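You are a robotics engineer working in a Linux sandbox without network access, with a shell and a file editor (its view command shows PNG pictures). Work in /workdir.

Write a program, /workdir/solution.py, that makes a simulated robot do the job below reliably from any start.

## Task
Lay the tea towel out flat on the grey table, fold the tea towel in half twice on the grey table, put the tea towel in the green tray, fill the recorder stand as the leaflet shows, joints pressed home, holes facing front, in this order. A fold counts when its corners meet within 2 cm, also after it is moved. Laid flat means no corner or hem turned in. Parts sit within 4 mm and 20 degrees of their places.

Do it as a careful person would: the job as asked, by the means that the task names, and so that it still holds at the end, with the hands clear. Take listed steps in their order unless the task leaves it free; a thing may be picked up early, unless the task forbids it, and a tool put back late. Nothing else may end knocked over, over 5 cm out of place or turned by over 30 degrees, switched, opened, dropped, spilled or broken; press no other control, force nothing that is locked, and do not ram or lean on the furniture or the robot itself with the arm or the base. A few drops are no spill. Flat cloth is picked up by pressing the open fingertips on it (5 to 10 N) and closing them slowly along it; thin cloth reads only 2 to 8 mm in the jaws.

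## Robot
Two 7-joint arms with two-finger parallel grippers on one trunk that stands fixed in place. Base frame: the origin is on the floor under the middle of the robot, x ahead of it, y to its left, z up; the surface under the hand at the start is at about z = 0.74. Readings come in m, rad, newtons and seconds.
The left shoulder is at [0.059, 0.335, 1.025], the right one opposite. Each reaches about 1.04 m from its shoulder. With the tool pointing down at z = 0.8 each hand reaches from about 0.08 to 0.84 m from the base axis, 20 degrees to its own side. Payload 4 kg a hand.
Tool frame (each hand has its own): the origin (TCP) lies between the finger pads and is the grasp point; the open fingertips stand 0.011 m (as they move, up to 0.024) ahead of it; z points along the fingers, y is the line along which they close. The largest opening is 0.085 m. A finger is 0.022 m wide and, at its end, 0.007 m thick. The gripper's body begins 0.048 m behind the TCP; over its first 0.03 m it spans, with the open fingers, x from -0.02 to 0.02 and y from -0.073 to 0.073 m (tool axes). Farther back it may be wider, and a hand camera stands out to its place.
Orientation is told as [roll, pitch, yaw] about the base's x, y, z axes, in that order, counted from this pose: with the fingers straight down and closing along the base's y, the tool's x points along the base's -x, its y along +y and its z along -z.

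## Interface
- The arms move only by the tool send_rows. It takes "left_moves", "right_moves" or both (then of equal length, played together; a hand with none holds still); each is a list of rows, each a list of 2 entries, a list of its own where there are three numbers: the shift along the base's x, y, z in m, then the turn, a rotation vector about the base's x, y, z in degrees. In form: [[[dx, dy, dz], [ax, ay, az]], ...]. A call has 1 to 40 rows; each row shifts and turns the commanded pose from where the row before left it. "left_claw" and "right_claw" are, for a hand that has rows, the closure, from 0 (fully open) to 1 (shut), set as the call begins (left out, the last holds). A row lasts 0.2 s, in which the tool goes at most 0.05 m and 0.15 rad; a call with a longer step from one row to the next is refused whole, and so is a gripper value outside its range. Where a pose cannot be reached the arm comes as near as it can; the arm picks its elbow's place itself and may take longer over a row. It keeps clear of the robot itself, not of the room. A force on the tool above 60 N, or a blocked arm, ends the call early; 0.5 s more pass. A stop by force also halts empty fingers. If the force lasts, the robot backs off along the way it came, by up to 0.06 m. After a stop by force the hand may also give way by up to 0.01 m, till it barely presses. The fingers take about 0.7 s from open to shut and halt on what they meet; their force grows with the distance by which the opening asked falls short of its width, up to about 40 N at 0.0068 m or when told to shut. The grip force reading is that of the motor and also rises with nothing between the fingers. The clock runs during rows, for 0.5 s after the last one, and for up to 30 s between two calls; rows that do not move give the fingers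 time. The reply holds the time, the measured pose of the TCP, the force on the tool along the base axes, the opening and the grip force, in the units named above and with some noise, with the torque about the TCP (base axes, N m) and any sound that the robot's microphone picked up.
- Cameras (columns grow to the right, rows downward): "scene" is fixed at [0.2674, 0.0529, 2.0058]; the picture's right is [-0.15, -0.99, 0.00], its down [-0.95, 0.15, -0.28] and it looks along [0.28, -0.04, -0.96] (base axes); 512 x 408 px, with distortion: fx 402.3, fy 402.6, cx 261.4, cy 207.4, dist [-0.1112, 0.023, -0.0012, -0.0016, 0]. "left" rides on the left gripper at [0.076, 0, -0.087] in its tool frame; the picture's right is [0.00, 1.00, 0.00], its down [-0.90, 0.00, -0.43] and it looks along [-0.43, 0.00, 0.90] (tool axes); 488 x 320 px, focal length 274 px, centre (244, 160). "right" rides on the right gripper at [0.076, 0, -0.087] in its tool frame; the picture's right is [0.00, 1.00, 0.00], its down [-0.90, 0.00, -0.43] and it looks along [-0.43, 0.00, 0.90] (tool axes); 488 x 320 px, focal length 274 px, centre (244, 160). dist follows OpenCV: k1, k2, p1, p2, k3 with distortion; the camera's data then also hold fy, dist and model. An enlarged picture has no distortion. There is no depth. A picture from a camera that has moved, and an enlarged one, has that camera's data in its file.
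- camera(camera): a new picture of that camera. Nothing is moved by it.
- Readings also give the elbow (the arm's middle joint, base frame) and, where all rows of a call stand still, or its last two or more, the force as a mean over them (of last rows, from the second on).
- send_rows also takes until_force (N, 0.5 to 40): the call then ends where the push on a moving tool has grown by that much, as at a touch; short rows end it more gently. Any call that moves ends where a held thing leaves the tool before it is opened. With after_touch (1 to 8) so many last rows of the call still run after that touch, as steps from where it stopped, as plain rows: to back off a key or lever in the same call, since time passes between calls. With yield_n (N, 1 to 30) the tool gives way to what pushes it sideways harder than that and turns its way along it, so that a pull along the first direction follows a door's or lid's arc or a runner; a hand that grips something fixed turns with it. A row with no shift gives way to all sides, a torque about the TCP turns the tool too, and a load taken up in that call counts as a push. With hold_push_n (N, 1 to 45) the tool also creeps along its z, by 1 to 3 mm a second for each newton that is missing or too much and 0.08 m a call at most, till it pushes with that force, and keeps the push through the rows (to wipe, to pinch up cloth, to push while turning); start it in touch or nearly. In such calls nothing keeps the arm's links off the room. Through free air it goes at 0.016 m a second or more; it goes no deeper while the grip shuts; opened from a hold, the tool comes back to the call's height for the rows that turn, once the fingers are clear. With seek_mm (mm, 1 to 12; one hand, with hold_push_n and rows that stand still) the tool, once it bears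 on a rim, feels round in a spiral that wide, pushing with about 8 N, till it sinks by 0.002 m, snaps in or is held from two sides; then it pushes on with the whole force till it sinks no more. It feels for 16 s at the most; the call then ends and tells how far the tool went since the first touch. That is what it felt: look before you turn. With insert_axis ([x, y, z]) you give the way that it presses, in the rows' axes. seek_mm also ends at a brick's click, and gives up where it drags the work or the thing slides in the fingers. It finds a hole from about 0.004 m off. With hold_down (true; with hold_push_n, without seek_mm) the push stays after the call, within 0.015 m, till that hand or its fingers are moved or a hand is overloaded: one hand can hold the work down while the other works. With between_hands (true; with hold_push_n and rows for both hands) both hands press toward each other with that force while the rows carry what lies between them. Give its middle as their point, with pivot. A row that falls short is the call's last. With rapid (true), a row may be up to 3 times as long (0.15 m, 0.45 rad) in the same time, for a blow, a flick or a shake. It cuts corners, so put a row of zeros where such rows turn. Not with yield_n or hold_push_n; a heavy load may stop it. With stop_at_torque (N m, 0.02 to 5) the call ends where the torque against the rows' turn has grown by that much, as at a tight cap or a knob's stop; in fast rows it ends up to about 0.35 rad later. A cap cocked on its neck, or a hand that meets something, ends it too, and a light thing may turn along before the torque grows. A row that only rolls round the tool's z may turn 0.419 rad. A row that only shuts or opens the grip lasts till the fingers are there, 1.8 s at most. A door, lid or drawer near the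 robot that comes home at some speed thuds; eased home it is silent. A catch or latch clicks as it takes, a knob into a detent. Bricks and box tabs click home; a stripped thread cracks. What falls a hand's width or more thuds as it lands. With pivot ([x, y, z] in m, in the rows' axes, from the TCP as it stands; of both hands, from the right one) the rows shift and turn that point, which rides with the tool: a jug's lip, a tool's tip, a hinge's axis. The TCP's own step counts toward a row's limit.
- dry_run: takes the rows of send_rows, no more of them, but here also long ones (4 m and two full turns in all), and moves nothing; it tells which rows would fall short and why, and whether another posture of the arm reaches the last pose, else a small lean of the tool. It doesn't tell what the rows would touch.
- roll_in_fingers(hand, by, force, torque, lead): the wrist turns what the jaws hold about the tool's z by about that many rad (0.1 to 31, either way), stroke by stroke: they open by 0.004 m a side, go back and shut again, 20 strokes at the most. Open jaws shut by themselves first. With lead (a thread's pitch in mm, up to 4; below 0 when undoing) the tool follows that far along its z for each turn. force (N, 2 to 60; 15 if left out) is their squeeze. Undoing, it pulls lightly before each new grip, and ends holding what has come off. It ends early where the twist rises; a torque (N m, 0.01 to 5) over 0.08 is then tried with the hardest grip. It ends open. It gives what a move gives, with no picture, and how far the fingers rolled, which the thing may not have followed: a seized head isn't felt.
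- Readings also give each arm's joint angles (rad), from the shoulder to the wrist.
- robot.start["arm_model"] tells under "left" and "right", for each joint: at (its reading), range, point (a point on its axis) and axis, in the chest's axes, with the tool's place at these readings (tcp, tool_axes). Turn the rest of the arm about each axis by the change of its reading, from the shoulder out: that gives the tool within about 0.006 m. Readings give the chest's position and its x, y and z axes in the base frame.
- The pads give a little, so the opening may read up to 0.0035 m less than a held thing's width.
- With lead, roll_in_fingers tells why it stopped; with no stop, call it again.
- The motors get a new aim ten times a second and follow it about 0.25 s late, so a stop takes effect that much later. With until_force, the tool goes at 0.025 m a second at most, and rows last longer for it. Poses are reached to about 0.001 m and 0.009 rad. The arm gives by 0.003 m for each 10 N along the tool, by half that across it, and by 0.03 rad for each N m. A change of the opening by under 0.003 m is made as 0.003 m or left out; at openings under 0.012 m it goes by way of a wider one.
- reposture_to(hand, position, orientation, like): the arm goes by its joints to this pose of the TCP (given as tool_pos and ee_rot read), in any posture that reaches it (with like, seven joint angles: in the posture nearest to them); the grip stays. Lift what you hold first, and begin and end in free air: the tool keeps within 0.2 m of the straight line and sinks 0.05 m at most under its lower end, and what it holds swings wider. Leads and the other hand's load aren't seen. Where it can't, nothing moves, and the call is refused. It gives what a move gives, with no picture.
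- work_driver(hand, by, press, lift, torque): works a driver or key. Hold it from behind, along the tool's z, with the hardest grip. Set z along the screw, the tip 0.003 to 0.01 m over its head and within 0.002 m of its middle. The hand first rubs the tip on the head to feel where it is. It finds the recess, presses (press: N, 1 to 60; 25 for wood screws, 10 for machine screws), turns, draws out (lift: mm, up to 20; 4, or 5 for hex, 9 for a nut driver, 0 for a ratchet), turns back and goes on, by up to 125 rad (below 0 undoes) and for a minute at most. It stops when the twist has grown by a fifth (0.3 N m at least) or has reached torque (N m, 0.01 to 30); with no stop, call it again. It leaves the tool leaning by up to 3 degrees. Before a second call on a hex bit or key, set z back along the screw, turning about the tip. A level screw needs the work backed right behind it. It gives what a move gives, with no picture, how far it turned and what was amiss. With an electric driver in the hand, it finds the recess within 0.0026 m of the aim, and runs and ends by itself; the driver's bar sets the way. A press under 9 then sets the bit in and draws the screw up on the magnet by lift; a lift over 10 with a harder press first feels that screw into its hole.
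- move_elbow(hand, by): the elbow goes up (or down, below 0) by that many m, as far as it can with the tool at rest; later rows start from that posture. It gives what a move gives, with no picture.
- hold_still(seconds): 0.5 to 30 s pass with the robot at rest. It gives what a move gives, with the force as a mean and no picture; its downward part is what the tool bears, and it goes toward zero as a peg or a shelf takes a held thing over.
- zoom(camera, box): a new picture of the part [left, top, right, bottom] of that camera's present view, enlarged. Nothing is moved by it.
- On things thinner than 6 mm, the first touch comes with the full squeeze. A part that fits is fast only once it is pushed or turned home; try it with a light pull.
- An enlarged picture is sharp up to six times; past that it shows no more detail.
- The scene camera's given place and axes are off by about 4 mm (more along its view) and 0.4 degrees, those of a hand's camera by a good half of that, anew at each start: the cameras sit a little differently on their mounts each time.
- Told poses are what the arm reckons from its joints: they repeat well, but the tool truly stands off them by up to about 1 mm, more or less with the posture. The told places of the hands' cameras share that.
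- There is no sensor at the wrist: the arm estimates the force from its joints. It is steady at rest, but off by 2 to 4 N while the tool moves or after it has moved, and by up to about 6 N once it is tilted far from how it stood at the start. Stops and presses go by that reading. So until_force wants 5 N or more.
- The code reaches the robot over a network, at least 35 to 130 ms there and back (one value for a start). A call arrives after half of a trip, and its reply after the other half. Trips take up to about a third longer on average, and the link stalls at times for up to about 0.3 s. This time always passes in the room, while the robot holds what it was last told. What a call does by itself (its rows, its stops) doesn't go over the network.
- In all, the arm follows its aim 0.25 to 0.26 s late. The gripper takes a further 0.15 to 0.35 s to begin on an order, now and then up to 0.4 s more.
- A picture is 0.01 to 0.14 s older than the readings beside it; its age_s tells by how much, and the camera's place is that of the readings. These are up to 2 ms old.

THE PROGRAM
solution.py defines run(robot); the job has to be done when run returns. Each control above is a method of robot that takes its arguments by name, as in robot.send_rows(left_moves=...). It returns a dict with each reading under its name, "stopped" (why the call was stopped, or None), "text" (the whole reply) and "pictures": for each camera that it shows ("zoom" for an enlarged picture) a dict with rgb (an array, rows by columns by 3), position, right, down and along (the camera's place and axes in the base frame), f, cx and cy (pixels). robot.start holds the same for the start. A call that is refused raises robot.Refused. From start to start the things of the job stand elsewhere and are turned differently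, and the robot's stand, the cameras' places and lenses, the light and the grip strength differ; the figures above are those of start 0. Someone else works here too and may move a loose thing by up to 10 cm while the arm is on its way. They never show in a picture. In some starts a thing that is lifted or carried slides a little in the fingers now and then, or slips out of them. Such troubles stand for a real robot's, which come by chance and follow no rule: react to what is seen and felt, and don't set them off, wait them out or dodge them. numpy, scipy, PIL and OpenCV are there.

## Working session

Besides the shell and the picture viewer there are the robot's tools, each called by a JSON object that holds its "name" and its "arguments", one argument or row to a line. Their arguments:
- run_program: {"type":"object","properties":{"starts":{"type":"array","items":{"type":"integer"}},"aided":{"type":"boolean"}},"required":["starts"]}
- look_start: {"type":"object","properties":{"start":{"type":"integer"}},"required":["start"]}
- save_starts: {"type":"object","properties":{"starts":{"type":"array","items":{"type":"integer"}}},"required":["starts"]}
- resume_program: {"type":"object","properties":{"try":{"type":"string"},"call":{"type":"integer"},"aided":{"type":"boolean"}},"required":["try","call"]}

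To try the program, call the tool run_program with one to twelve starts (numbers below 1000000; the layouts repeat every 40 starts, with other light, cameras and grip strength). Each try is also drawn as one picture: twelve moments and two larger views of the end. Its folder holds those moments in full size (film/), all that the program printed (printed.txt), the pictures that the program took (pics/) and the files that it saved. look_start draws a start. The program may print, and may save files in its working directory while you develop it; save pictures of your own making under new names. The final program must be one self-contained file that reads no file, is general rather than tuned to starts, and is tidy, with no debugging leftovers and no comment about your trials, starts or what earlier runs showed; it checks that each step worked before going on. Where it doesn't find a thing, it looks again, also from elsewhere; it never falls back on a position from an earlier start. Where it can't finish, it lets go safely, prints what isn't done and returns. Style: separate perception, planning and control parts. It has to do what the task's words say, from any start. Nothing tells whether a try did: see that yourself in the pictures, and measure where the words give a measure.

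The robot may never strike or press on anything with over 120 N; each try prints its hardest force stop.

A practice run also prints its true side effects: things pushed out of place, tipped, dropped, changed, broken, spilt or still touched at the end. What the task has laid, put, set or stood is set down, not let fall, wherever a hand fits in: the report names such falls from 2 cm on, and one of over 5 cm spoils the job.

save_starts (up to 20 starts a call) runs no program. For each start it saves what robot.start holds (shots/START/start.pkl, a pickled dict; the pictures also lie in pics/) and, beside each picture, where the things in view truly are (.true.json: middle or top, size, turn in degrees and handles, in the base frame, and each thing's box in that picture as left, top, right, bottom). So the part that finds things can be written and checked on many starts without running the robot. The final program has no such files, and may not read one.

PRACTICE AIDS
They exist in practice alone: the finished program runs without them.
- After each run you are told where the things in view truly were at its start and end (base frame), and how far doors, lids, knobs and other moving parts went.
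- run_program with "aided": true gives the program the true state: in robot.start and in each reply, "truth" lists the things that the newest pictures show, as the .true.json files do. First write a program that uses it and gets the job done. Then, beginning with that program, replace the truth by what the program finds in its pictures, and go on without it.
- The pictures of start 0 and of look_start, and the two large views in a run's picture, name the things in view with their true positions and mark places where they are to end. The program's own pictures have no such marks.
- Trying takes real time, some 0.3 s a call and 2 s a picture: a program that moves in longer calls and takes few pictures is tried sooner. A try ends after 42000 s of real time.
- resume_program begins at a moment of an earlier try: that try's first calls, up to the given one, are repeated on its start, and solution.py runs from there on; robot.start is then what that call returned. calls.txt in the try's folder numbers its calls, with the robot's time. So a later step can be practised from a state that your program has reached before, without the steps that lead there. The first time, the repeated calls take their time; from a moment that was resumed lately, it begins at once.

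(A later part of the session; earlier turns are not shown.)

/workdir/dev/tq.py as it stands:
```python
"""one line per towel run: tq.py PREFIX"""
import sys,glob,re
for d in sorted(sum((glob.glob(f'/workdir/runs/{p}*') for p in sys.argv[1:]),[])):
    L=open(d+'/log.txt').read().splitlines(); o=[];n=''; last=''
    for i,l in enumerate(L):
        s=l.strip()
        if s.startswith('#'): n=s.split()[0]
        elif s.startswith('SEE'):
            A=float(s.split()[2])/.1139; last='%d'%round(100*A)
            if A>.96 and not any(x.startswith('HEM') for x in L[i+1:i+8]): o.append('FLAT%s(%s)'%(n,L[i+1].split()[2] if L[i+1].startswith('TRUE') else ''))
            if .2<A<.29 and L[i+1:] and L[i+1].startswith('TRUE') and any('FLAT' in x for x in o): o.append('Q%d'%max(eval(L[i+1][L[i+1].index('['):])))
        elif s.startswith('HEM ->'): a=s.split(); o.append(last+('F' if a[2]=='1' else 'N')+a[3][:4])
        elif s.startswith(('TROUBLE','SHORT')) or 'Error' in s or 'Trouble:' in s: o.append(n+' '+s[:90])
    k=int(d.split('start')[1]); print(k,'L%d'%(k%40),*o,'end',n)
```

{"name": "run_program", "arguments": {
  "starts": [80,82,85,88,91,93,97,110,112,114,117,102],
  "aided": true
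}}

```text
start 80: the program ran to its end; ended at 794 s after 364 calls; force stops 0; side effects: none; picture: runs/094_start80/film.png
truly, at the start (base frame, m): tea towel middle [0.624, 0.008, 0.757], its own corners [[0.493, 0.04, 0.741], [0.591, 0.01, 0.741], [0.776, -0.08, 0.746], [0.651, 0.113, 0.741]], 32% lying open; grey table top [0.702, 0.022, 0.74], turned -94.0 degrees; towel tray top [0.723, 0.369, 0.744], turned -75.0 degrees; recorder stand middle [0.555, -0.112, 0.765], turned -98.0 degrees; cleaning rod middle [0.698, -0.286, 0.855], turned -95.0 degrees; cream foot joint middle [0.51, -0.208, 0.781], turned -95.0 degrees; red foot joint middle [0.44, -0.27, 0.781], turned -95.0 degrees; blue foot joint middle [0.446, -0.202, 0.781], turned -95.0 degrees; cream middle joint middle [0.568, -0.281, 0.835], turned -95.0 degrees; cream head joint middle [0.637, -0.219, 0.811], turned -95.0 degrees; red middle joint middle [0.631, -0.287, 0.835], turned -95.0 degrees; red head joint middle [0.574, -0.213, 0.811], turned -95.0 degrees; blue middle joint middle [0.701, -0.225, 0.835], turned -95.0 degrees; blue head joint middle [0.504, -0.276, 0.811], turned -95.0 degrees; drying board middle [0.571, -0.247, 0.759], turned -95.0 degrees; green tray middle [0.723, 0.369, 0.755], turned -75.0 degrees
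truly, at the end (base frame, m): tea towel middle [0.632, 0.176, 0.744], its own corners [[0.483, 0.336, 0.741], [0.437, 0.051, 0.745], [0.83, 0.055, 0.742], [0.803, 0.251, 0.765]], 73% lying open; grey table top [0.702, 0.022, 0.74], turned -94.0 degrees; towel tray top [0.722, 0.369, 0.744], turned -75.0 degrees; recorder stand middle [0.555, -0.112, 0.765], turned -98.0 degrees; cleaning rod middle [0.698, -0.286, 0.855], turned -95.0 degrees; cream foot joint middle [0.51, -0.208, 0.781], turned -95.0 degrees; red foot joint middle [0.44, -0.27, 0.781], turned -95.0 degrees; blue foot joint middle [0.446, -0.202, 0.781], turned -95.0 degrees; cream middle joint middle [0.568, -0.281, 0.835], turned -95.0 degrees; cream head joint middle [0.637, -0.219, 0.811], turned -95.0 degrees; red middle joint middle [0.631, -0.287, 0.835], turned -95.0 degrees; red head joint middle [0.574, -0.213, 0.811], turned -95.0 degrees; blue middle joint middle [0.701, -0.225, 0.835], turned -95.0 degrees; blue head joint middle [0.504, -0.276, 0.811], turned -95.0 degrees; green tray middle [0.722, 0.369, 0.755], turned -75.0 degrees; drying board middle [0.571, -0.247, 0.759], turned -95.0 degrees

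start 82: the program ran to its end; ended at 461 s after 210 calls; force stops 0; side effects: none; picture: runs/094_start82/film.png
truly, at the start (base frame, m): tea towel middle [0.608, 0.016, 0.758], its own corners [[0.493, -0.013, 0.751], [0.583, 0.015, 0.741], [0.744, -0.058, 0.761], [0.621, 0.126, 0.742]], 28% lying open; grey table top [0.638, -0.04, 0.74], turned -93.0 degrees; towel tray top [0.503, 0.26, 0.744], turned -89.0 degrees; recorder stand middle [0.48, -0.257, 0.765], turned -102.0 degrees; cleaning rod middle [0.624, -0.471, 0.855], turned -83.0 degrees; cream foot joint middle [0.423, -0.434, 0.781], turned -83.0 degrees; red foot joint middle [0.368, -0.51, 0.781], turned -83.0 degrees; blue foot joint middle [0.35, -0.423, 0.781], turned 162.0 degrees; cream middle joint middle [0.495, -0.494, 0.835], turned -83.0 degrees; cream head joint middle [0.55, -0.418, 0.811], turned -83.0 degrees; red middle joint middle [0.558, -0.486, 0.835], turned -83.0 degrees; red head joint middle [0.486, -0.426, 0.811], turned -83.0 degrees; blue middle joint middle [0.613, -0.411, 0.835], turned -83.0 degrees; blue head joint middle [0.431, -0.502, 0.811], turned -83.0 degrees; drying board middle [0.49, -0.46, 0.759], turned -83.0 degrees; green tray middle [0.503, 0.26, 0.755], turned -89.0 degrees
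truly, at the end (base frame, m): tea towel middle [0.5, 0.284, 0.748], its own corners [[0.403, 0.352, 0.746], [0.402, 0.346, 0.748], [0.398, 0.333, 0.752], [0.401, 0.343, 0.745]], 26% lying open; grey table top [0.638, -0.04, 0.74], turned -93.0 degrees; towel tray top [0.503, 0.26, 0.744], turned -89.0 degrees; recorder stand middle [0.48, -0.257, 0.765], turned -102.0 degrees; cleaning rod middle [0.624, -0.471, 0.855], turned -83.0 degrees; cream foot joint middle [0.423, -0.434, 0.781], turned -83.0 degrees; red foot joint middle [0.368, -0.51, 0.781], turned -83.0 degrees; blue foot joint middle [0.35, -0.423, 0.781], turned 162.0 degrees; cream middle joint middle [0.495, -0.494, 0.835], turned -83.0 degrees; cream head joint middle [0.55, -0.418, 0.811], turned -83.0 degrees; red middle joint middle [0.558, -0.486, 0.835], turned -83.0 degrees; red head joint middle [0.486, -0.426, 0.811], turned -83.0 degrees; blue middle joint middle [0.613, -0.411, 0.835], turned -83.0 degrees; blue head joint middle [0.431, -0.502, 0.811], turned -83.0 degrees; green tray middle [0.503, 0.26, 0.755], turned -89.0 degrees; drying board middle [0.49, -0.46, 0.759], turned -83.0 degrees

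start 85: the program ran to its end; ended at 660 s after 307 calls; force stops 0; side effects: none; picture: runs/094_start85/film.png
truly, at the start (base frame, m): tea towel middle [0.756, -0.057, 0.756], its own corners [[0.641, -0.057, 0.765], [0.737, -0.11, 0.742], [0.881, -0.117, 0.748], [0.752, -0.005, 0.741]], 30% lying open; grey table top [0.739, -0.061, 0.74], turned -90.0 degrees; towel tray top [0.678, 0.249, 0.744], turned -85.0 degrees; recorder stand middle [0.633, -0.21, 0.765], turned -71.0 degrees; cleaning rod middle [0.747, -0.485, 0.855], turned -95.0 degrees; cream foot joint middle [0.558, -0.407, 0.781], turned -95.0 degrees; red foot joint middle [0.488, -0.469, 0.781], turned -95.0 degrees; blue foot joint middle [0.477, -0.416, 0.781], turned 141.0 degrees; cream middle joint middle [0.616, -0.48, 0.835], turned -95.0 degrees; cream head joint middle [0.686, -0.418, 0.811], turned -95.0 degrees; red middle joint middle [0.68, -0.486, 0.835], turned -95.0 degrees; red head joint middle [0.622, -0.413, 0.811], turned -95.0 degrees; blue middle joint middle [0.749, -0.424, 0.835], turned -95.0 degrees; blue head joint middle [0.552, -0.475, 0.811], turned -95.0 degrees; drying board middle [0.619, -0.446, 0.759], turned -95.0 degrees; green tray middle [0.678, 0.249, 0.755], turned -85.0 degrees
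truly, at the end (base frame, m): tea towel middle [0.649, -0.002, 0.746], its own corners [[0.456, 0.062, 0.746], [0.443, -0.098, 0.742], [0.818, -0.084, 0.743], [0.775, 0.064, 0.75]], 68% lying open; grey table top [0.739, -0.061, 0.74], turned -90.0 degrees; towel tray top [0.68, 0.25, 0.744], turned -86.0 degrees; recorder stand middle [0.633, -0.21, 0.765], turned -71.0 degrees; cleaning rod middle [0.747, -0.485, 0.855], turned -95.0 degrees; cream foot joint middle [0.558, -0.407, 0.781], turned -95.0 degrees; red foot joint middle [0.488, -0.469, 0.781], turned -95.0 degrees; blue foot joint middle [0.477, -0.416, 0.781], turned 141.0 degrees; cream middle joint middle [0.616, -0.48, 0.835], turned -95.0 degrees; cream head joint middle [0.686, -0.418, 0.811], turned -95.0 degrees; red middle joint middle [0.68, -0.486, 0.835], turned -95.0 degrees; red head joint middle [0.622, -0.413, 0.811], turned -95.0 degrees; blue middle joint middle [0.749, -0.424, 0.835], turned -95.0 degrees; blue head joint middle [0.552, -0.475, 0.811], turned -95.0 degrees; green tray middle [0.68, 0.25, 0.755], turned -86.0 degrees; drying board middle [0.619, -0.446, 0.759], turned -95.0 degrees

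start 88: the program ran to its end; ended at 914 s after 412 calls; force stops 0; side effects: none; picture: runs/094_start88/film.png
truly, at the start (base frame, m): tea towel middle [0.688, 0.076, 0.756], its own corners [[0.555, 0.059, 0.741], [0.643, 0.066, 0.741], [0.76, 0.068, 0.762], [0.637, 0.199, 0.741]], 30% lying open; grey table top [0.7, 0.038, 0.74], turned -96.0 degrees; towel tray top [0.619, 0.399, 0.744], turned -83.0 degrees; recorder stand middle [0.568, -0.124, 0.765], turned -107.0 degrees; cleaning rod middle [0.678, -0.4, 0.855], turned -95.0 degrees; cream foot joint middle [0.489, -0.321, 0.781], turned -95.0 degrees; red foot joint middle [0.42, -0.383, 0.781], turned -95.0 degrees; blue foot joint middle [0.426, -0.316, 0.781], turned -95.0 degrees; cream middle joint middle [0.547, -0.395, 0.835], turned -95.0 degrees; cream head joint middle [0.617, -0.332, 0.811], turned -95.0 degrees; red middle joint middle [0.611, -0.4, 0.835], turned -95.0 degrees; red head joint middle [0.553, -0.327, 0.811], turned -95.0 degrees; blue middle joint middle [0.681, -0.338, 0.835], turned -95.0 degrees; blue head joint middle [0.483, -0.389, 0.811], turned -95.0 degrees; drying board middle [0.55, -0.361, 0.759], turned -95.0 degrees; leaflet middle [0.842, -0.327, 0.873], turned -98.0 degrees
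truly, at the end (base frame, m): tea towel middle [0.623, 0.407, 0.755], its own corners [[0.514, 0.446, 0.745], [0.515, 0.448, 0.747], [0.509, 0.464, 0.745], [0.665, 0.301, 0.774]], 30% lying open; grey table top [0.7, 0.038, 0.74], turned -96.0 degrees; towel tray top [0.619, 0.398, 0.744], turned -83.0 degrees; recorder stand middle [0.568, -0.124, 0.765], turned -107.0 degrees; cleaning rod middle [0.678, -0.4, 0.855], turned -95.0 degrees; cream foot joint middle [0.489, -0.321, 0.781], turned -95.0 degrees; red foot joint middle [0.42, -0.383, 0.781], turned -95.0 degrees; blue foot joint middle [0.426, -0.316, 0.781], turned -95.0 degrees; cream middle joint middle [0.547, -0.395, 0.835], turned -95.0 degrees; cream head joint middle [0.617, -0.332, 0.811], turned -95.0 degrees; red middle joint middle [0.611, -0.4, 0.835], turned -95.0 degrees; red head joint middle [0.553, -0.327, 0.811], turned -95.0 degrees; blue middle joint middle [0.681, -0.338, 0.835], turned -95.0 degrees; blue head joint middle [0.483, -0.389, 0.811], turned -95.0 degrees; green tray middle [0.619, 0.398, 0.755], turned -83.0 degrees; drying board middle [0.55, -0.361, 0.759], turned -95.0 degrees

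start 91: the program ran to its end; ended at 469 s after 210 calls; force stops 0; side effects: none; picture: runs/094_start91/film.png
truly, at the start (base frame, m): tea towel middle [0.558, 0.101, 0.757], its own corners [[0.443, 0.155, 0.741], [0.525, 0.112, 0.741], [0.678, 0.016, 0.772], [0.551, 0.223, 0.742]], 30% lying open; grey table top [0.641, 0.085, 0.74], turned -89.0 degrees; towel tray top [0.577, 0.42, 0.744], turned -86.0 degrees; recorder stand middle [0.557, -0.044, 0.765], turned -69.0 degrees; cleaning rod middle [0.721, -0.31, 0.855], turned -85.0 degrees; cream foot joint middle [0.522, -0.265, 0.781], turned -85.0 degrees; red foot joint middle [0.464, -0.338, 0.781], turned -85.0 degrees; blue foot joint middle [0.458, -0.27, 0.781], turned -85.0 degrees; cream middle joint middle [0.592, -0.327, 0.835], turned -85.0 degrees; cream head joint middle [0.634, -0.237, 0.811], turned 72.0 degrees; red middle joint middle [0.656, -0.322, 0.835], turned -85.0 degrees; red head joint middle [0.586, -0.26, 0.811], turned -85.0 degrees; blue middle joint middle [0.713, -0.249, 0.835], turned -85.0 degrees; blue head joint middle [0.528, -0.333, 0.811], turned -85.0 degrees; drying board middle [0.589, -0.293, 0.759], turned -85.0 degrees; green tray middle [0.577, 0.42, 0.755], turned -86.0 degrees
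truly, at the end (base frame, m): tea towel middle [0.57, 0.431, 0.747], its own corners [[0.478, 0.502, 0.747], [0.474, 0.499, 0.748], [0.471, 0.49, 0.748], [0.478, 0.499, 0.745]], 27% lying open; grey table top [0.641, 0.085, 0.74], turned -89.0 degrees; towel tray top [0.578, 0.418, 0.744], turned -86.0 degrees; recorder stand middle [0.557, -0.044, 0.765], turned -69.0 degrees; cleaning rod middle [0.721, -0.31, 0.855], turned -85.0 degrees; cream foot joint middle [0.522, -0.265, 0.781], turned -85.0 degrees; red foot joint middle [0.464, -0.338, 0.781], turned -85.0 degrees; blue foot joint middle [0.458, -0.27, 0.781], turned -85.0 degrees; cream middle joint middle [0.592, -0.327, 0.835], turned -85.0 degrees; cream head joint middle [0.634, -0.237, 0.811], turned 72.0 degrees; red middle joint middle [0.656, -0.322, 0.835], turned -85.0 degrees; red head joint middle [0.586, -0.26, 0.811], turned -85.0 degrees; blue middle joint middle [0.713, -0.249, 0.835], turned -85.0 degrees; blue head joint middle [0.528, -0.333, 0.811], turned -85.0 degrees; green tray middle [0.578, 0.418, 0.755], turned -86.0 degrees; drying board middle [0.589, -0.293, 0.759], turned -85.0 degrees

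start 93: the program ran to its end; ended at 642 s after 288 calls; force stops 0; side effects: none; picture: runs/094_start93/film.png
truly, at the start (base frame, m): tea towel middle [0.543, -0.07, 0.757], its own corners [[0.421, -0.046, 0.741], [0.522, -0.133, 0.742], [0.687, -0.118, 0.741], [0.571, -0.013, 0.741]], 28% lying open; grey table top [0.581, -0.048, 0.74], turned -95.0 degrees; towel tray top [0.511, 0.31, 0.744], turned -69.0 degrees; recorder stand middle [0.461, -0.184, 0.765], turned -77.0 degrees; cleaning rod middle [0.592, -0.437, 0.855], turned -79.0 degrees; cream foot joint middle [0.388, -0.415, 0.781], turned -79.0 degrees; red foot joint middle [0.339, -0.494, 0.781], turned -79.0 degrees; blue foot joint middle [0.326, -0.428, 0.781], turned -79.0 degrees; cream middle joint middle [0.465, -0.469, 0.835], turned -79.0 degrees; cream head joint middle [0.514, -0.39, 0.811], turned -79.0 degrees; red middle joint middle [0.527, -0.456, 0.835], turned -79.0 degrees; red head joint middle [0.451, -0.402, 0.811], turned -79.0 degrees; blue middle joint middle [0.577, -0.377, 0.835], turned -79.0 degrees; blue head joint middle [0.37, -0.474, 0.765], turned -75.0 degrees; drying board middle [0.458, -0.436, 0.759], turned -79.0 degrees; leaflet middle [0.758, -0.391, 0.873], turned -94.0 degrees
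truly, at the end (base frame, m): tea towel middle [0.502, 0.322, 0.748], its own corners [[0.393, 0.359, 0.745], [0.391, 0.351, 0.75], [0.391, 0.348, 0.752], [0.412, 0.347, 0.745]], 26% lying open; grey table top [0.581, -0.048, 0.74], turned -95.0 degrees; towel tray top [0.511, 0.31, 0.744], turned -69.0 degrees; recorder stand middle [0.461, -0.184, 0.765], turned -77.0 degrees; cleaning rod middle [0.592, -0.437, 0.855], turned -79.0 degrees; cream foot joint middle [0.388, -0.415, 0.781], turned -79.0 degrees; red foot joint middle [0.339, -0.494, 0.781], turned -79.0 degrees; blue foot joint middle [0.326, -0.428, 0.781], turned -79.0 degrees; cream middle joint middle [0.465, -0.469, 0.835], turned -79.0 degrees; cream head joint middle [0.514, -0.39, 0.811], turned -79.0 degrees; red middle joint middle [0.527, -0.456, 0.835], turned -79.0 degrees; red head joint middle [0.451, -0.402, 0.811], turned -79.0 degrees; blue middle joint middle [0.577, -0.377, 0.835], turned -79.0 degrees; blue head joint middle [0.37, -0.474, 0.765], turned -75.0 degrees; drying board middle [0.458, -0.436, 0.759], turned -79.0 degrees; green tray middle [0.511, 0.31, 0.755], turned -69.0 degrees

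start 97: the program ran to its end; ended at 656 s after 295 calls; force stops 0; side effects: none; picture: runs/094_start97/film.png
truly, at the start (base frame, m): tea towel middle [0.715, -0.043, 0.758], its own corners [[0.623, -0.118, 0.75], [0.679, -0.055, 0.741], [0.857, -0.073, 0.763], [0.68, 0.064, 0.741]], 26% lying open; grey table top [0.748, -0.027, 0.74], turned -97.0 degrees; towel tray top [0.741, 0.332, 0.744], turned -108.0 degrees; recorder stand middle [0.641, -0.19, 0.765], turned -98.0 degrees; cleaning rod middle [0.767, -0.416, 0.855], turned -95.0 degrees; cream foot joint middle [0.578, -0.337, 0.781], turned -95.0 degrees; red foot joint middle [0.508, -0.399, 0.781], turned -95.0 degrees; blue foot joint middle [0.514, -0.332, 0.781], turned -95.0 degrees; cream middle joint middle [0.636, -0.411, 0.835], turned -95.0 degrees; cream head joint middle [0.706, -0.348, 0.811], turned -95.0 degrees; red middle joint middle [0.7, -0.416, 0.835], turned -95.0 degrees; red head joint middle [0.642, -0.343, 0.811], turned -95.0 degrees; blue middle joint middle [0.769, -0.354, 0.835], turned -95.0 degrees; blue head joint middle [0.572, -0.405, 0.811], turned -95.0 degrees; drying board middle [0.639, -0.377, 0.759], turned -95.0 degrees; leaflet middle [0.906, -0.421, 0.873], turned -96.0 degrees
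truly, at the end (base frame, m): tea towel middle [0.736, 0.343, 0.748], its own corners [[0.675, 0.438, 0.748], [0.667, 0.435, 0.748], [0.657, 0.428, 0.754], [0.682, 0.417, 0.745]], 26% lying open; grey table top [0.748, -0.027, 0.74], turned -97.0 degrees; towel tray top [0.741, 0.33, 0.744], turned -107.0 degrees; recorder stand middle [0.641, -0.19, 0.765], turned -98.0 degrees; cleaning rod middle [0.767, -0.416, 0.855], turned -95.0 degrees; cream foot joint middle [0.578, -0.337, 0.781], turned -95.0 degrees; red foot joint middle [0.508, -0.399, 0.781], turned -95.0 degrees; blue foot joint middle [0.514, -0.332, 0.781], turned -95.0 degrees; cream middle joint middle [0.636, -0.411, 0.835], turned -95.0 degrees; cream head joint middle [0.706, -0.348, 0.811], turned -95.0 degrees; red middle joint middle [0.7, -0.416, 0.835], turned -95.0 degrees; red head joint middle [0.642, -0.343, 0.811], turned -95.0 degrees; blue middle joint middle [0.769, -0.354, 0.835], turned -95.0 degrees; blue head joint middle [0.572, -0.405, 0.811], turned -95.0 degrees; green tray middle [0.741, 0.33, 0.755], turned -107.0 degrees; drying board middle [0.639, -0.377, 0.759], turned -95.0 degrees

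start 110: the program ran to its end; ended at 600 s after 268 calls; force stops 0; side effects: none; picture: runs/094_start110/film.png
truly, at the start (base frame, m): tea towel middle [0.7, 0.054, 0.758], its own corners [[0.591, 0.038, 0.754], [0.673, 0.066, 0.741], [0.827, -0.048, 0.745], [0.727, 0.158, 0.741]], 28% lying open; grey table top [0.76, 0.059, 0.74], turned -94.0 degrees; towel tray top [0.769, 0.455, 0.744], turned -104.0 degrees; recorder stand middle [0.587, -0.104, 0.765], turned -91.0 degrees; cleaning rod middle [0.761, -0.324, 0.855], turned -94.0 degrees; cream foot joint middle [0.56, -0.233, 0.781], turned -121.0 degrees; red foot joint middle [0.503, -0.312, 0.781], turned -94.0 degrees; blue foot joint middle [0.508, -0.244, 0.781], turned -94.0 degrees; cream middle joint middle [0.631, -0.321, 0.835], turned -94.0 degrees; cream head joint middle [0.699, -0.257, 0.811], turned -94.0 degrees; red middle joint middle [0.694, -0.325, 0.835], turned -94.0 degrees; red head joint middle [0.635, -0.253, 0.811], turned -94.0 degrees; blue middle joint middle [0.763, -0.262, 0.835], turned -94.0 degrees; blue head joint middle [0.567, -0.316, 0.811], turned -94.0 degrees; drying board middle [0.633, -0.287, 0.759], turned -94.0 degrees; leaflet middle [0.925, -0.304, 0.873], turned -99.0 degrees
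truly, at the end (base frame, m): tea towel middle [0.78, 0.507, 0.75], its own corners [[0.692, 0.583, 0.747], [0.687, 0.58, 0.747], [0.682, 0.571, 0.751], [0.693, 0.582, 0.745]], 24% lying open; grey table top [0.76, 0.059, 0.74], turned -94.0 degrees; towel tray top [0.767, 0.457, 0.744], turned -104.0 degrees; recorder stand middle [0.587, -0.104, 0.765], turned -91.0 degrees; cleaning rod middle [0.761, -0.324, 0.855], turned -94.0 degrees; cream foot joint middle [0.56, -0.233, 0.781], turned -121.0 degrees; red foot joint middle [0.503, -0.312, 0.781], turned -94.0 degrees; blue foot joint middle [0.508, -0.244, 0.781], turned -94.0 degrees; cream middle joint middle [0.631, -0.321, 0.835], turned -94.0 degrees; cream head joint middle [0.699, -0.257, 0.811], turned -94.0 degrees; red middle joint middle [0.694, -0.325, 0.835], turned -94.0 degrees; red head joint middle [0.635, -0.253, 0.811], turned -94.0 degrees; blue middle joint middle [0.763, -0.262, 0.835], turned -94.0 degrees; blue head joint middle [0.567, -0.316, 0.811], turned -94.0 degrees; green tray middle [0.767, 0.457, 0.755], turned -104.0 degrees; drying board middle [0.633, -0.287, 0.759], turned -94.0 degrees

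start 112: the program ran to its end; ended at 744 s after 349 calls; force stops 0; side effects: none; picture: runs/094_start112/film.png
truly, at the start (base frame, m): tea towel middle [0.684, -0.002, 0.755], its own corners [[0.547, 0.03, 0.741], [0.647, -0.007, 0.741], [0.822, -0.08, 0.743], [0.708, 0.114, 0.741]], 33% lying open; grey table top [0.73, -0.054, 0.74], turned -95.0 degrees; towel tray top [0.714, 0.273, 0.744], turned -99.0 degrees; recorder stand middle [0.677, -0.212, 0.765], turned -72.0 degrees; cleaning rod middle [0.741, -0.461, 0.855], turned -104.0 degrees; cream foot joint middle [0.568, -0.353, 0.781], turned -104.0 degrees; red foot joint middle [0.489, -0.403, 0.781], turned -104.0 degrees; blue foot joint middle [0.506, -0.337, 0.781], turned -104.0 degrees; cream middle joint middle [0.613, -0.434, 0.835], turned -104.0 degrees; cream head joint middle [0.692, -0.384, 0.811], turned -104.0 degrees; red middle joint middle [0.675, -0.45, 0.835], turned -104.0 degrees; red head joint middle [0.63, -0.368, 0.811], turned -104.0 degrees; blue middle joint middle [0.754, -0.4, 0.835], turned -104.0 degrees; blue head joint middle [0.551, -0.419, 0.811], turned -104.0 degrees; drying board middle [0.621, -0.401, 0.759], turned -104.0 degrees
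truly, at the end (base frame, m): tea towel middle [0.641, 0.053, 0.744], its own corners [[0.476, 0.228, 0.745], [0.433, -0.062, 0.746], [0.824, -0.102, 0.741], [0.825, 0.124, 0.764]], 87% lying open; grey table top [0.73, -0.054, 0.74], turned -95.0 degrees; towel tray top [0.713, 0.274, 0.744], turned -98.0 degrees; recorder stand middle [0.677, -0.212, 0.765], turned -72.0 degrees; cleaning rod middle [0.741, -0.461, 0.855], turned -104.0 degrees; cream foot joint middle [0.568, -0.353, 0.781], turned -104.0 degrees; red foot joint middle [0.489, -0.403, 0.781], turned -104.0 degrees; blue foot joint middle [0.506, -0.337, 0.781], turned -104.0 degrees; cream middle joint middle [0.613, -0.434, 0.835], turned -104.0 degrees; cream head joint middle [0.692, -0.384, 0.811], turned -104.0 degrees; red middle joint middle [0.675, -0.45, 0.835], turned -104.0 degrees; red head joint middle [0.63, -0.368, 0.811], turned -104.0 degrees; blue middle joint middle [0.754, -0.4, 0.835], turned -104.0 degrees; blue head joint middle [0.551, -0.419, 0.811], turned -104.0 degrees; green tray middle [0.713, 0.274, 0.755], turned -98.0 degrees; drying board middle [0.621, -0.401, 0.759], turned -104.0 degrees

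start 114: the program ran to its end; ended at 458 s after 216 calls; force stops 0; side effects: none; picture: runs/094_start114/film.png
truly, at the start (base frame, m): tea towel middle [0.6, 0.029, 0.761], its own corners [[0.51, -0.048, 0.75], [0.564, 0.023, 0.741], [0.741, 0.061, 0.742], [0.519, 0.084, 0.742]], 27% lying open; grey table top [0.687, 0.036, 0.74], turned -88.0 degrees; towel tray top [0.697, 0.408, 0.744], turned -111.0 degrees; recorder stand middle [0.635, -0.15, 0.765], turned -89.0 degrees; cleaning rod middle [0.748, -0.296, 0.855], turned -81.0 degrees; cream foot joint middle [0.546, -0.265, 0.781], turned -81.0 degrees; red foot joint middle [0.493, -0.342, 0.781], turned -81.0 degrees; blue foot joint middle [0.472, -0.257, 0.781], turned -10.0 degrees; cream middle joint middle [0.62, -0.322, 0.835], turned -81.0 degrees; cream head joint middle [0.672, -0.245, 0.811], turned -81.0 degrees; red middle joint middle [0.683, -0.312, 0.835], turned -81.0 degrees; red head joint middle [0.609, -0.255, 0.811], turned -81.0 degrees; blue middle joint middle [0.736, -0.235, 0.835], turned -81.0 degrees; blue head joint middle [0.556, -0.332, 0.811], turned -81.0 degrees; drying board middle [0.614, -0.288, 0.759], turned -81.0 degrees; green tray middle [0.697, 0.408, 0.755], turned -111.0 degrees
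truly, at the end (base frame, m): tea towel middle [0.69, 0.417, 0.748], its own corners [[0.628, 0.51, 0.746], [0.637, 0.526, 0.745], [0.622, 0.515, 0.752], [0.627, 0.507, 0.745]], 28% lying open; grey table top [0.687, 0.036, 0.74], turned -88.0 degrees; towel tray top [0.695, 0.406, 0.744], turned -111.0 degrees; recorder stand middle [0.635, -0.15, 0.765], turned -89.0 degrees; cleaning rod middle [0.748, -0.296, 0.855], turned -81.0 degrees; cream foot joint middle [0.546, -0.265, 0.781], turned -81.0 degrees; red foot joint middle [0.493, -0.342, 0.781], turned -81.0 degrees; blue foot joint middle [0.472, -0.257, 0.781], turned -10.0 degrees; cream middle joint middle [0.62, -0.322, 0.835], turned -81.0 degrees; cream head joint middle [0.672, -0.245, 0.811], turned -81.0 degrees; red middle joint middle [0.683, -0.312, 0.835], turned -81.0 degrees; red head joint middle [0.609, -0.255, 0.811], turned -81.0 degrees; blue middle joint middle [0.736, -0.235, 0.835], turned -81.0 degrees; blue head joint middle [0.556, -0.332, 0.811], turned -81.0 degrees; green tray middle [0.695, 0.406, 0.755], turned -111.0 degrees; drying board middle [0.614, -0.288, 0.759], turned -81.0 degrees

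start 117: the program ran to its end; ended at 931 s after 407 calls; force stops 0; side effects: none; picture: runs/094_start117/film.png
truly, at the start (base frame, m): tea towel middle [0.714, 0.075, 0.758], its own corners [[0.619, 0.021, 0.756], [0.658, 0.079, 0.741], [0.882, 0.029, 0.741], [0.713, 0.184, 0.742]], 29% lying open; grey table top [0.751, 0.065, 0.74], turned -93.0 degrees; towel tray top [0.719, 0.414, 0.744], turned -81.0 degrees; recorder stand middle [0.599, -0.074, 0.765], turned -80.0 degrees; cleaning rod middle [0.766, -0.335, 0.855], turned -73.0 degrees; cream foot joint middle [0.562, -0.333, 0.781], turned -73.0 degrees; red foot joint middle [0.52, -0.417, 0.781], turned -73.0 degrees; blue foot joint middle [0.501, -0.352, 0.781], turned -73.0 degrees; cream middle joint middle [0.643, -0.379, 0.835], turned -73.0 degrees; cream head joint middle [0.684, -0.295, 0.811], turned -73.0 degrees; red middle joint middle [0.704, -0.36, 0.835], turned -73.0 degrees; red head joint middle [0.623, -0.314, 0.811], turned -73.0 degrees; blue middle joint middle [0.745, -0.277, 0.835], turned -73.0 degrees; blue head joint middle [0.585, -0.366, 0.766], turned -161.0 degrees; drying board middle [0.633, -0.347, 0.759], turned -73.0 degrees; green tray middle [0.719, 0.414, 0.755], turned -81.0 degrees
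truly, at the end (base frame, m): tea towel middle [0.713, 0.432, 0.748], its own corners [[0.606, 0.476, 0.746], [0.605, 0.476, 0.751], [0.603, 0.475, 0.754], [0.611, 0.473, 0.745]], 26% lying open; grey table top [0.751, 0.065, 0.74], turned -93.0 degrees; towel tray top [0.719, 0.414, 0.744], turned -81.0 degrees; recorder stand middle [0.599, -0.074, 0.765], turned -80.0 degrees; cleaning rod middle [0.766, -0.335, 0.855], turned -73.0 degrees; cream foot joint middle [0.562, -0.333, 0.781], turned -73.0 degrees; red foot joint middle [0.52, -0.417, 0.781], turned -73.0 degrees; blue foot joint middle [0.501, -0.352, 0.781], turned -73.0 degrees; cream middle joint middle [0.643, -0.379, 0.835], turned -73.0 degrees; cream head joint middle [0.684, -0.295, 0.811], turned -73.0 degrees; red middle joint middle [0.704, -0.36, 0.835], turned -73.0 degrees; red head joint middle [0.623, -0.314, 0.811], turned -73.0 degrees; blue middle joint middle [0.745, -0.277, 0.835], turned -73.0 degrees; blue head joint middle [0.585, -0.366, 0.766], turned -161.0 degrees; green tray middle [0.719, 0.414, 0.755], turned -81.0 degrees; drying board middle [0.633, -0.347, 0.759], turned -73.0 degrees

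start 102: the program ran to its end; ended at 480 s after 220 calls; force stops 0; side effects: none; picture: runs/094_start102/film.png
truly, at the start (base frame, m): tea towel middle [0.583, 0.112, 0.76], its own corners [[0.485, 0.049, 0.75], [0.53, 0.103, 0.741], [0.731, 0.066, 0.764], [0.542, 0.217, 0.742]], 27% lying open; grey table top [0.576, 0.053, 0.74], turned -91.0 degrees; towel tray top [0.57, 0.385, 0.744], turned -81.0 degrees; recorder stand middle [0.468, -0.073, 0.765], turned -73.0 degrees; cleaning rod middle [0.563, -0.347, 0.855], turned -94.0 degrees; cream foot joint middle [0.386, -0.254, 0.781], turned 56.0 degrees; red foot joint middle [0.304, -0.336, 0.781], turned -94.0 degrees; blue foot joint middle [0.309, -0.268, 0.781], turned -94.0 degrees; cream middle joint middle [0.432, -0.345, 0.835], turned -94.0 degrees; cream head joint middle [0.5, -0.281, 0.811], turned -94.0 degrees; red middle joint middle [0.496, -0.349, 0.835], turned -94.0 degrees; red head joint middle [0.436, -0.277, 0.811], turned -94.0 degrees; blue middle joint middle [0.564, -0.285, 0.835], turned -94.0 degrees; blue head joint middle [0.383, -0.362, 0.763], turned -50.0 degrees; drying board middle [0.434, -0.311, 0.759], turned -94.0 degrees; leaflet middle [0.77, -0.224, 0.873], turned -85.0 degrees
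truly, at the end (base frame, m): tea towel middle [0.562, 0.402, 0.749], its own corners [[0.459, 0.452, 0.746], [0.457, 0.45, 0.753], [0.456, 0.441, 0.752], [0.462, 0.444, 0.745]], 26% lying open; grey table top [0.576, 0.053, 0.74], turned -91.0 degrees; towel tray top [0.57, 0.383, 0.744], turned -81.0 degrees; recorder stand middle [0.468, -0.073, 0.765], turned -73.0 degrees; cleaning rod middle [0.563, -0.347, 0.855], turned -94.0 degrees; cream foot joint middle [0.386, -0.254, 0.781], turned 56.0 degrees; red foot joint middle [0.304, -0.336, 0.781], turned -94.0 degrees; blue foot joint middle [0.309, -0.268, 0.781], turned -94.0 degrees; cream middle joint middle [0.432, -0.345, 0.835], turned -94.0 degrees; cream head joint middle [0.5, -0.281, 0.811], turned -94.0 degrees; red middle joint middle [0.496, -0.349, 0.835], turned -94.0 degrees; red head joint middle [0.436, -0.277, 0.811], turned -94.0 degrees; blue middle joint middle [0.564, -0.285, 0.835], turned -94.0 degrees; blue head joint middle [0.383, -0.362, 0.763], turned -50.0 degrees; drying board middle [0.434, -0.311, 0.759], turned -94.0 degrees; green tray middle [0.57, 0.383, 0.755], turned -81.0 degrees
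```

```bash
cd /workdir; python dev/tq.py 094
```

```text
102 L22 27Fstra 37Flaid 94Fdraw 97Ndraw FLAT#106(0.98) Q7 Q12 Q12 end #219
110 L30 27Fshif 29Fpull 45Fstra 47Flaid 65Fdraw 99Ndraw 99Nlaid FLAT#156(0.99) Q10 Q15 #244 TROUBLE carrying stopped in row 27 (right hand): the held thing left the tool; the command Q16 #256 TROUBLE the towel hangs over the rim end #267
112 L32 32Fshif 34Fpull 38Flaid 70Fdraw 87Nleft 91Ndraw 94Fleft 92Nlaid 97Ndraw 99Fleft 92Fdraw 96Ftowe 98Flaid 80Fdraw 100Ndraw 100Fleft 97Nlaid 97Ndraw FLAT#337(1.0) #337 TROUBLE the towel does not lie flat end #348
114 L34 26Fshif 29Fstra 39Flaid 88Fdraw FLAT#98(0.99) FLAT#107(1.0) Q13 Q18 Q22 end #215
117 L37 28Fshif 27Fpull 48Flaid 58Fdraw 83Nleft 89Ndraw 92Fleft 80Nlaid 100Ndraw 100Fleft 97Fdraw 99Ftowe 87Flaid 73Fdraw 100Ndraw 101Fleft FLAT#286(1.0) Q10 Q20 Q11 end #406
80 L0 31Fshif 32Fpull 43Flaid 66Fdraw 94Ndraw 95Fleft 95Frigh 95Nlaid 90Ndraw 88Flaid 71Fdraw 95Ndraw 97Nlaid 99Ndraw 100Fleft 85Nlaid 100Ndraw 101Fleft FLAT#352(0.97) #352 TROUBLE the towel does not lie flat end #363
82 L2 27Fshif 27Fpull 31Flaid 72Fdraw FLAT#98(0.99) Q11 Q12 Q20 end #209
85 L5 29Fshif 30Fpull 35Flaid 52Fdraw 59Ftowe 61Flaid 48Fdraw 52Npull 62Fpull 62Flaid 51Fdraw 56Npull 58Npull 64Npull 66Npull 67Npull 67Npull 67Npull #295 TROUBLE the towel does not lie flat end #306
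88 L8 30Fstra 32Flaid 57Fdraw 64Nleft 66Nlaid 64Ftowe 64Flaid 63Fdraw 68Nleft 72Ndraw 83Nlaid 91Fdraw 87Ftowe 90Flaid 83Fdraw FLAT#305(1.0) Q16 Q19 #400 TROUBLE the corners do not meet end #411
91 L11 29Fstra 39Flaid 82Fdraw FLAT#92(1.0) FLAT#101(1.0) Q6 Q8 Q15 end #209
93 L13 26Fshif 34Fpull 38Flaid 65Nleft 85Ndraw 86Nlaid 97Ndraw 98Fleft FLAT#172(0.99) Q15 Q21 Q21 end #287
97 L17 23Fshif 25Fpull 33Flaid 56Fdraw 60Nleft 81Ndraw 93Fleft 75Nlaid FLAT#167(0.98) FLAT#179(0.99) Q10 Q16 Q28 end #294
```

```bash
cd /workdir; cat dev/cl.sh; dev/cl.sh 094_start82 148 200
```

```text
#!/bin/bash
# cl.sh RUN lo hi [keepF]: calls with true corners
awk -v lo=$2 -v hi=$3 '/^   #/{n=substr($1,2)+0} n>=lo&&n<=hi' /workdir/runs/$1/log.txt | sed -E "s/ e\[[^]]*\]//g; $([ -z "$4" ] && echo 's/ F\[[^]]*\]//g;') s/([^0-9])0\./\1./g; s/, /,/g; s/ t[0-9]+ / /; s/ l[01]@-?[0-9]+//g; s/ +/ /g" | awk '/#/{printf "%s", $0; next} /^ C/{print}' | cut -c1-230
 #148 l<[.5271,.0933,.842] y136> g.0662  C [[602,190,3],[591,191,4],[592,188,6],[596,189,1],.757]
 #149 l<[.527,.093,.7617] y136> g.0662  C [[602,190,3],[592,191,4],[593,189,6],[596,189,1],.757]
 #150 l<[.5275,.0931,.7604] y137> g.067 6  C [[602,190,3],[593,191,4],[593,189,7],[597,189,1],.757]
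 #151 l<[.401,.1231,.7605] y223> g.067 6  C [[312,204,-5],[309,194,-3],[310,194,2],[313,198,-8],.756]
 #152 l<[.3988,.1246,.8177] y224> g.0662  C [[312,204,-6],[309,195,-4],[309,194,1],[314,198,-8],.756]
 #153 l<[.6976,.4289,1.1083] y180 l26@0> g.0853  C [[312,204,-6],[309,195,-4],[309,194,1],[314,198,-8],.756]
 #155 l<[.7342,.5401,.8268] y177 l2@-3> g.0299  C [[312,204,-6],[309,195,-4],[309,194,1],[314,198,-8],.756]
 #156 l<[.7357,.541,.776] y177 l2@-3> g.0299 10  C [[312,204,-6],[309,195,-4],[309,194,1],[314,198,-8],.756]
 #157 l<[.7359,.5408,.7764] y177 l2@-3> g.0029  C [[312,204,-6],[309,195,-4],[309,194,1],[314,198,-8],.756]
 #158 l<[.6646,.2188,.778] y176 l2@4> g.0029  C [[312,204,-6],[309,195,-4],[309,194,1],[314,198,-8],.756]
 #159 l<[.6647,.2189,.7774] y176 l2@-7> g.0202  C [[312,204,-6],[309,195,-4],[309,194,1],[314,198,-8],.756]
 #160 l<[.6627,.2195,.8371] y176 l2@-7> g.0202  C [[312,204,-6],[309,195,-4],[309,194,1],[314,198,-8],.756]
 #161 l<[.6269,.1075,1.1091] y180 l25@-0> g.085  C [[312,204,-6],[309,195,-4],[309,194,1],[314,198,-8],.756]
 #163 l<[.5412,.1319,1.1098] y214 l17@14> g.0853  C [[312,204,-6],[309,195,-4],[309,194,1],[314,198,-8],.756]
 #166 l<[.3983,.173,1.0483] y270 l11@90> g.0853  C [[312,204,-6],[309,195,-4],[309,194,1],[314,198,-8],.756]
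 #168 l<[.312,.214,.8243] y177 l46@-93> g.0601  C [[312,204,-6],[309,195,-4],[309,194,1],[314,198,-8],.756]
 #169 l<[.3106,.1789,.7491] y176 l49@-94> g.0601  C [[312,204,-6],[309,195,-4],[309,194,2],[314,198,-8],.756]
 #171 l<[.3222,.175,.784] y177 l48@-93> g.0601  C [[324,195,34],[318,187,34],[318,186,36],[324,190,26],.776]
 #173 l<[.3231,.1813,.7796] y176 l46@-93> g.04  C [[322,192,34],[316,187,34],[316,185,36],[322,188,27],.776]
 #174 l<[.3229,.1889,.7746] y176 l45@-93> g.022  C [[318,194,32],[313,189,30],[313,187,32],[318,188,24],.772]
 #175 l<[.3236,.1934,.7701] y177 l45@-94> g.0101  C [[318,196,29],[313,192,27],[312,189,29],[318,191,22],.769]
 #176 l<[.3238,.1969,.7669] y176 l45@-94> g.004  C [[318,198,27],[313,194,24],[312,194,24],[318,192,20],.767]
 #178 r<[.3078,-.0086,.8334] y87> g.036  C [[318,198,27],[313,194,24],[312,194,24],[318,192,20],.767]
 #179 r<[.3083,.0705,.7742] y87> g.036  C [[318,198,27],[313,194,24],[312,194,24],[318,192,20],.767]
 #180 r<[.3079,.0702,.77] y87> g.036 8  C [[318,198,27],[313,194,24],[312,194,24],[318,192,20],.767]
 #181 r<[.314,.0698,.7694] y87> g.0241 8  C [[318,198,27],[313,194,24],[312,194,24],[318,192,20],.767]
 #182 r<[.3207,.0707,.7688] y87> g.0115 8  C [[318,198,27],[313,194,24],[312,193,24],[318,192,20],.767]
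 #183 r<[.3226,.0714,.7707] y87> g.0029 8  C [[318,198,27],[313,194,24],[312,194,25],[318,192,20],.767]
 #184 r<[.3253,.0703,.7777] y86> g.0014  C [[318,198,27],[313,194,24],[312,193,25],[318,192,20],.767]
 #186 l<[.7455,.1682,1.0043] y252 l35@-74> g.004 r<[.7356,.0497,.9945] y87 l30@-3> g.0014  C [[743,164,268],[743,158,265],[744,158,266],[744,159,260],1.008]
 #187 l<[.7738,.1662,1.0042] y252 l36@-71> g.004 r<[.7628,.0478,.9937] y86 l34@-3> g.0014  C [[771,162,268],[772,156,265],[772,155,266],[772,157,260],1.008]
 #188 l<[.7737,.1663,1.0047] y252 l36@-71> g.004 r<[.7625,.048,.9944] y87 l34@-4> g.0014  C [[771,162,268],[772,156,266],[772,155,266],[772,157,261],1.008]
 #191 l<[.5794,.1796,.7868] y176 l33@-93> g.004 r<[.5814,.0605,.7878] y87> g.0014  C [[573,181,47],[569,178,43],[568,177,43],[574,177,39],.787]
 #192 l<[.5812,.1847,.7812] y177 l33@-93> g.0252 r<[.5747,.0609,.7866] y87> g.0245  C [[572,196,37],[567,192,35],[560,184,28],[573,191,30],.777]
 #193 l<[.5834,.228,.8493] y177 l33@-94> g.0252 r<[.5746,.061,.8665] y87> g.0245  C [[565,206,6],[563,200,8],[558,188,12],[562,198,5],.769]
 #194 l<[.5834,.3103,.8487] y177 l33@-94> g.0252  C [[565,206,6],[563,200,8],[558,188,12],[562,198,5],.769]
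 #195 r<[.4193,-.3699,1.0993] y180> g.0245  C [[565,206,6],[563,200,8],[558,188,12],[562,198,5],.769]
 #196 l<[.5924,.1103,1.1117] y180 l25@0> g.0853  C [[565,206,6],[563,200,8],[558,188,12],[562,198,5],.769]
 #198 l<[.6264,.108,1.1073] y180 l25@0> g.0853  C [[565,206,6],[563,200,8],[558,188,12],[562,198,5],.769]
 #200 l<[.6254,.1087,1.1077] y180 l25@-0> g.04 r<[.4196,-.3694,1.0992] y180> g.0396  C [[565,206,6],[563,200,8],[558,188,12],[562,198,5],.769]
```

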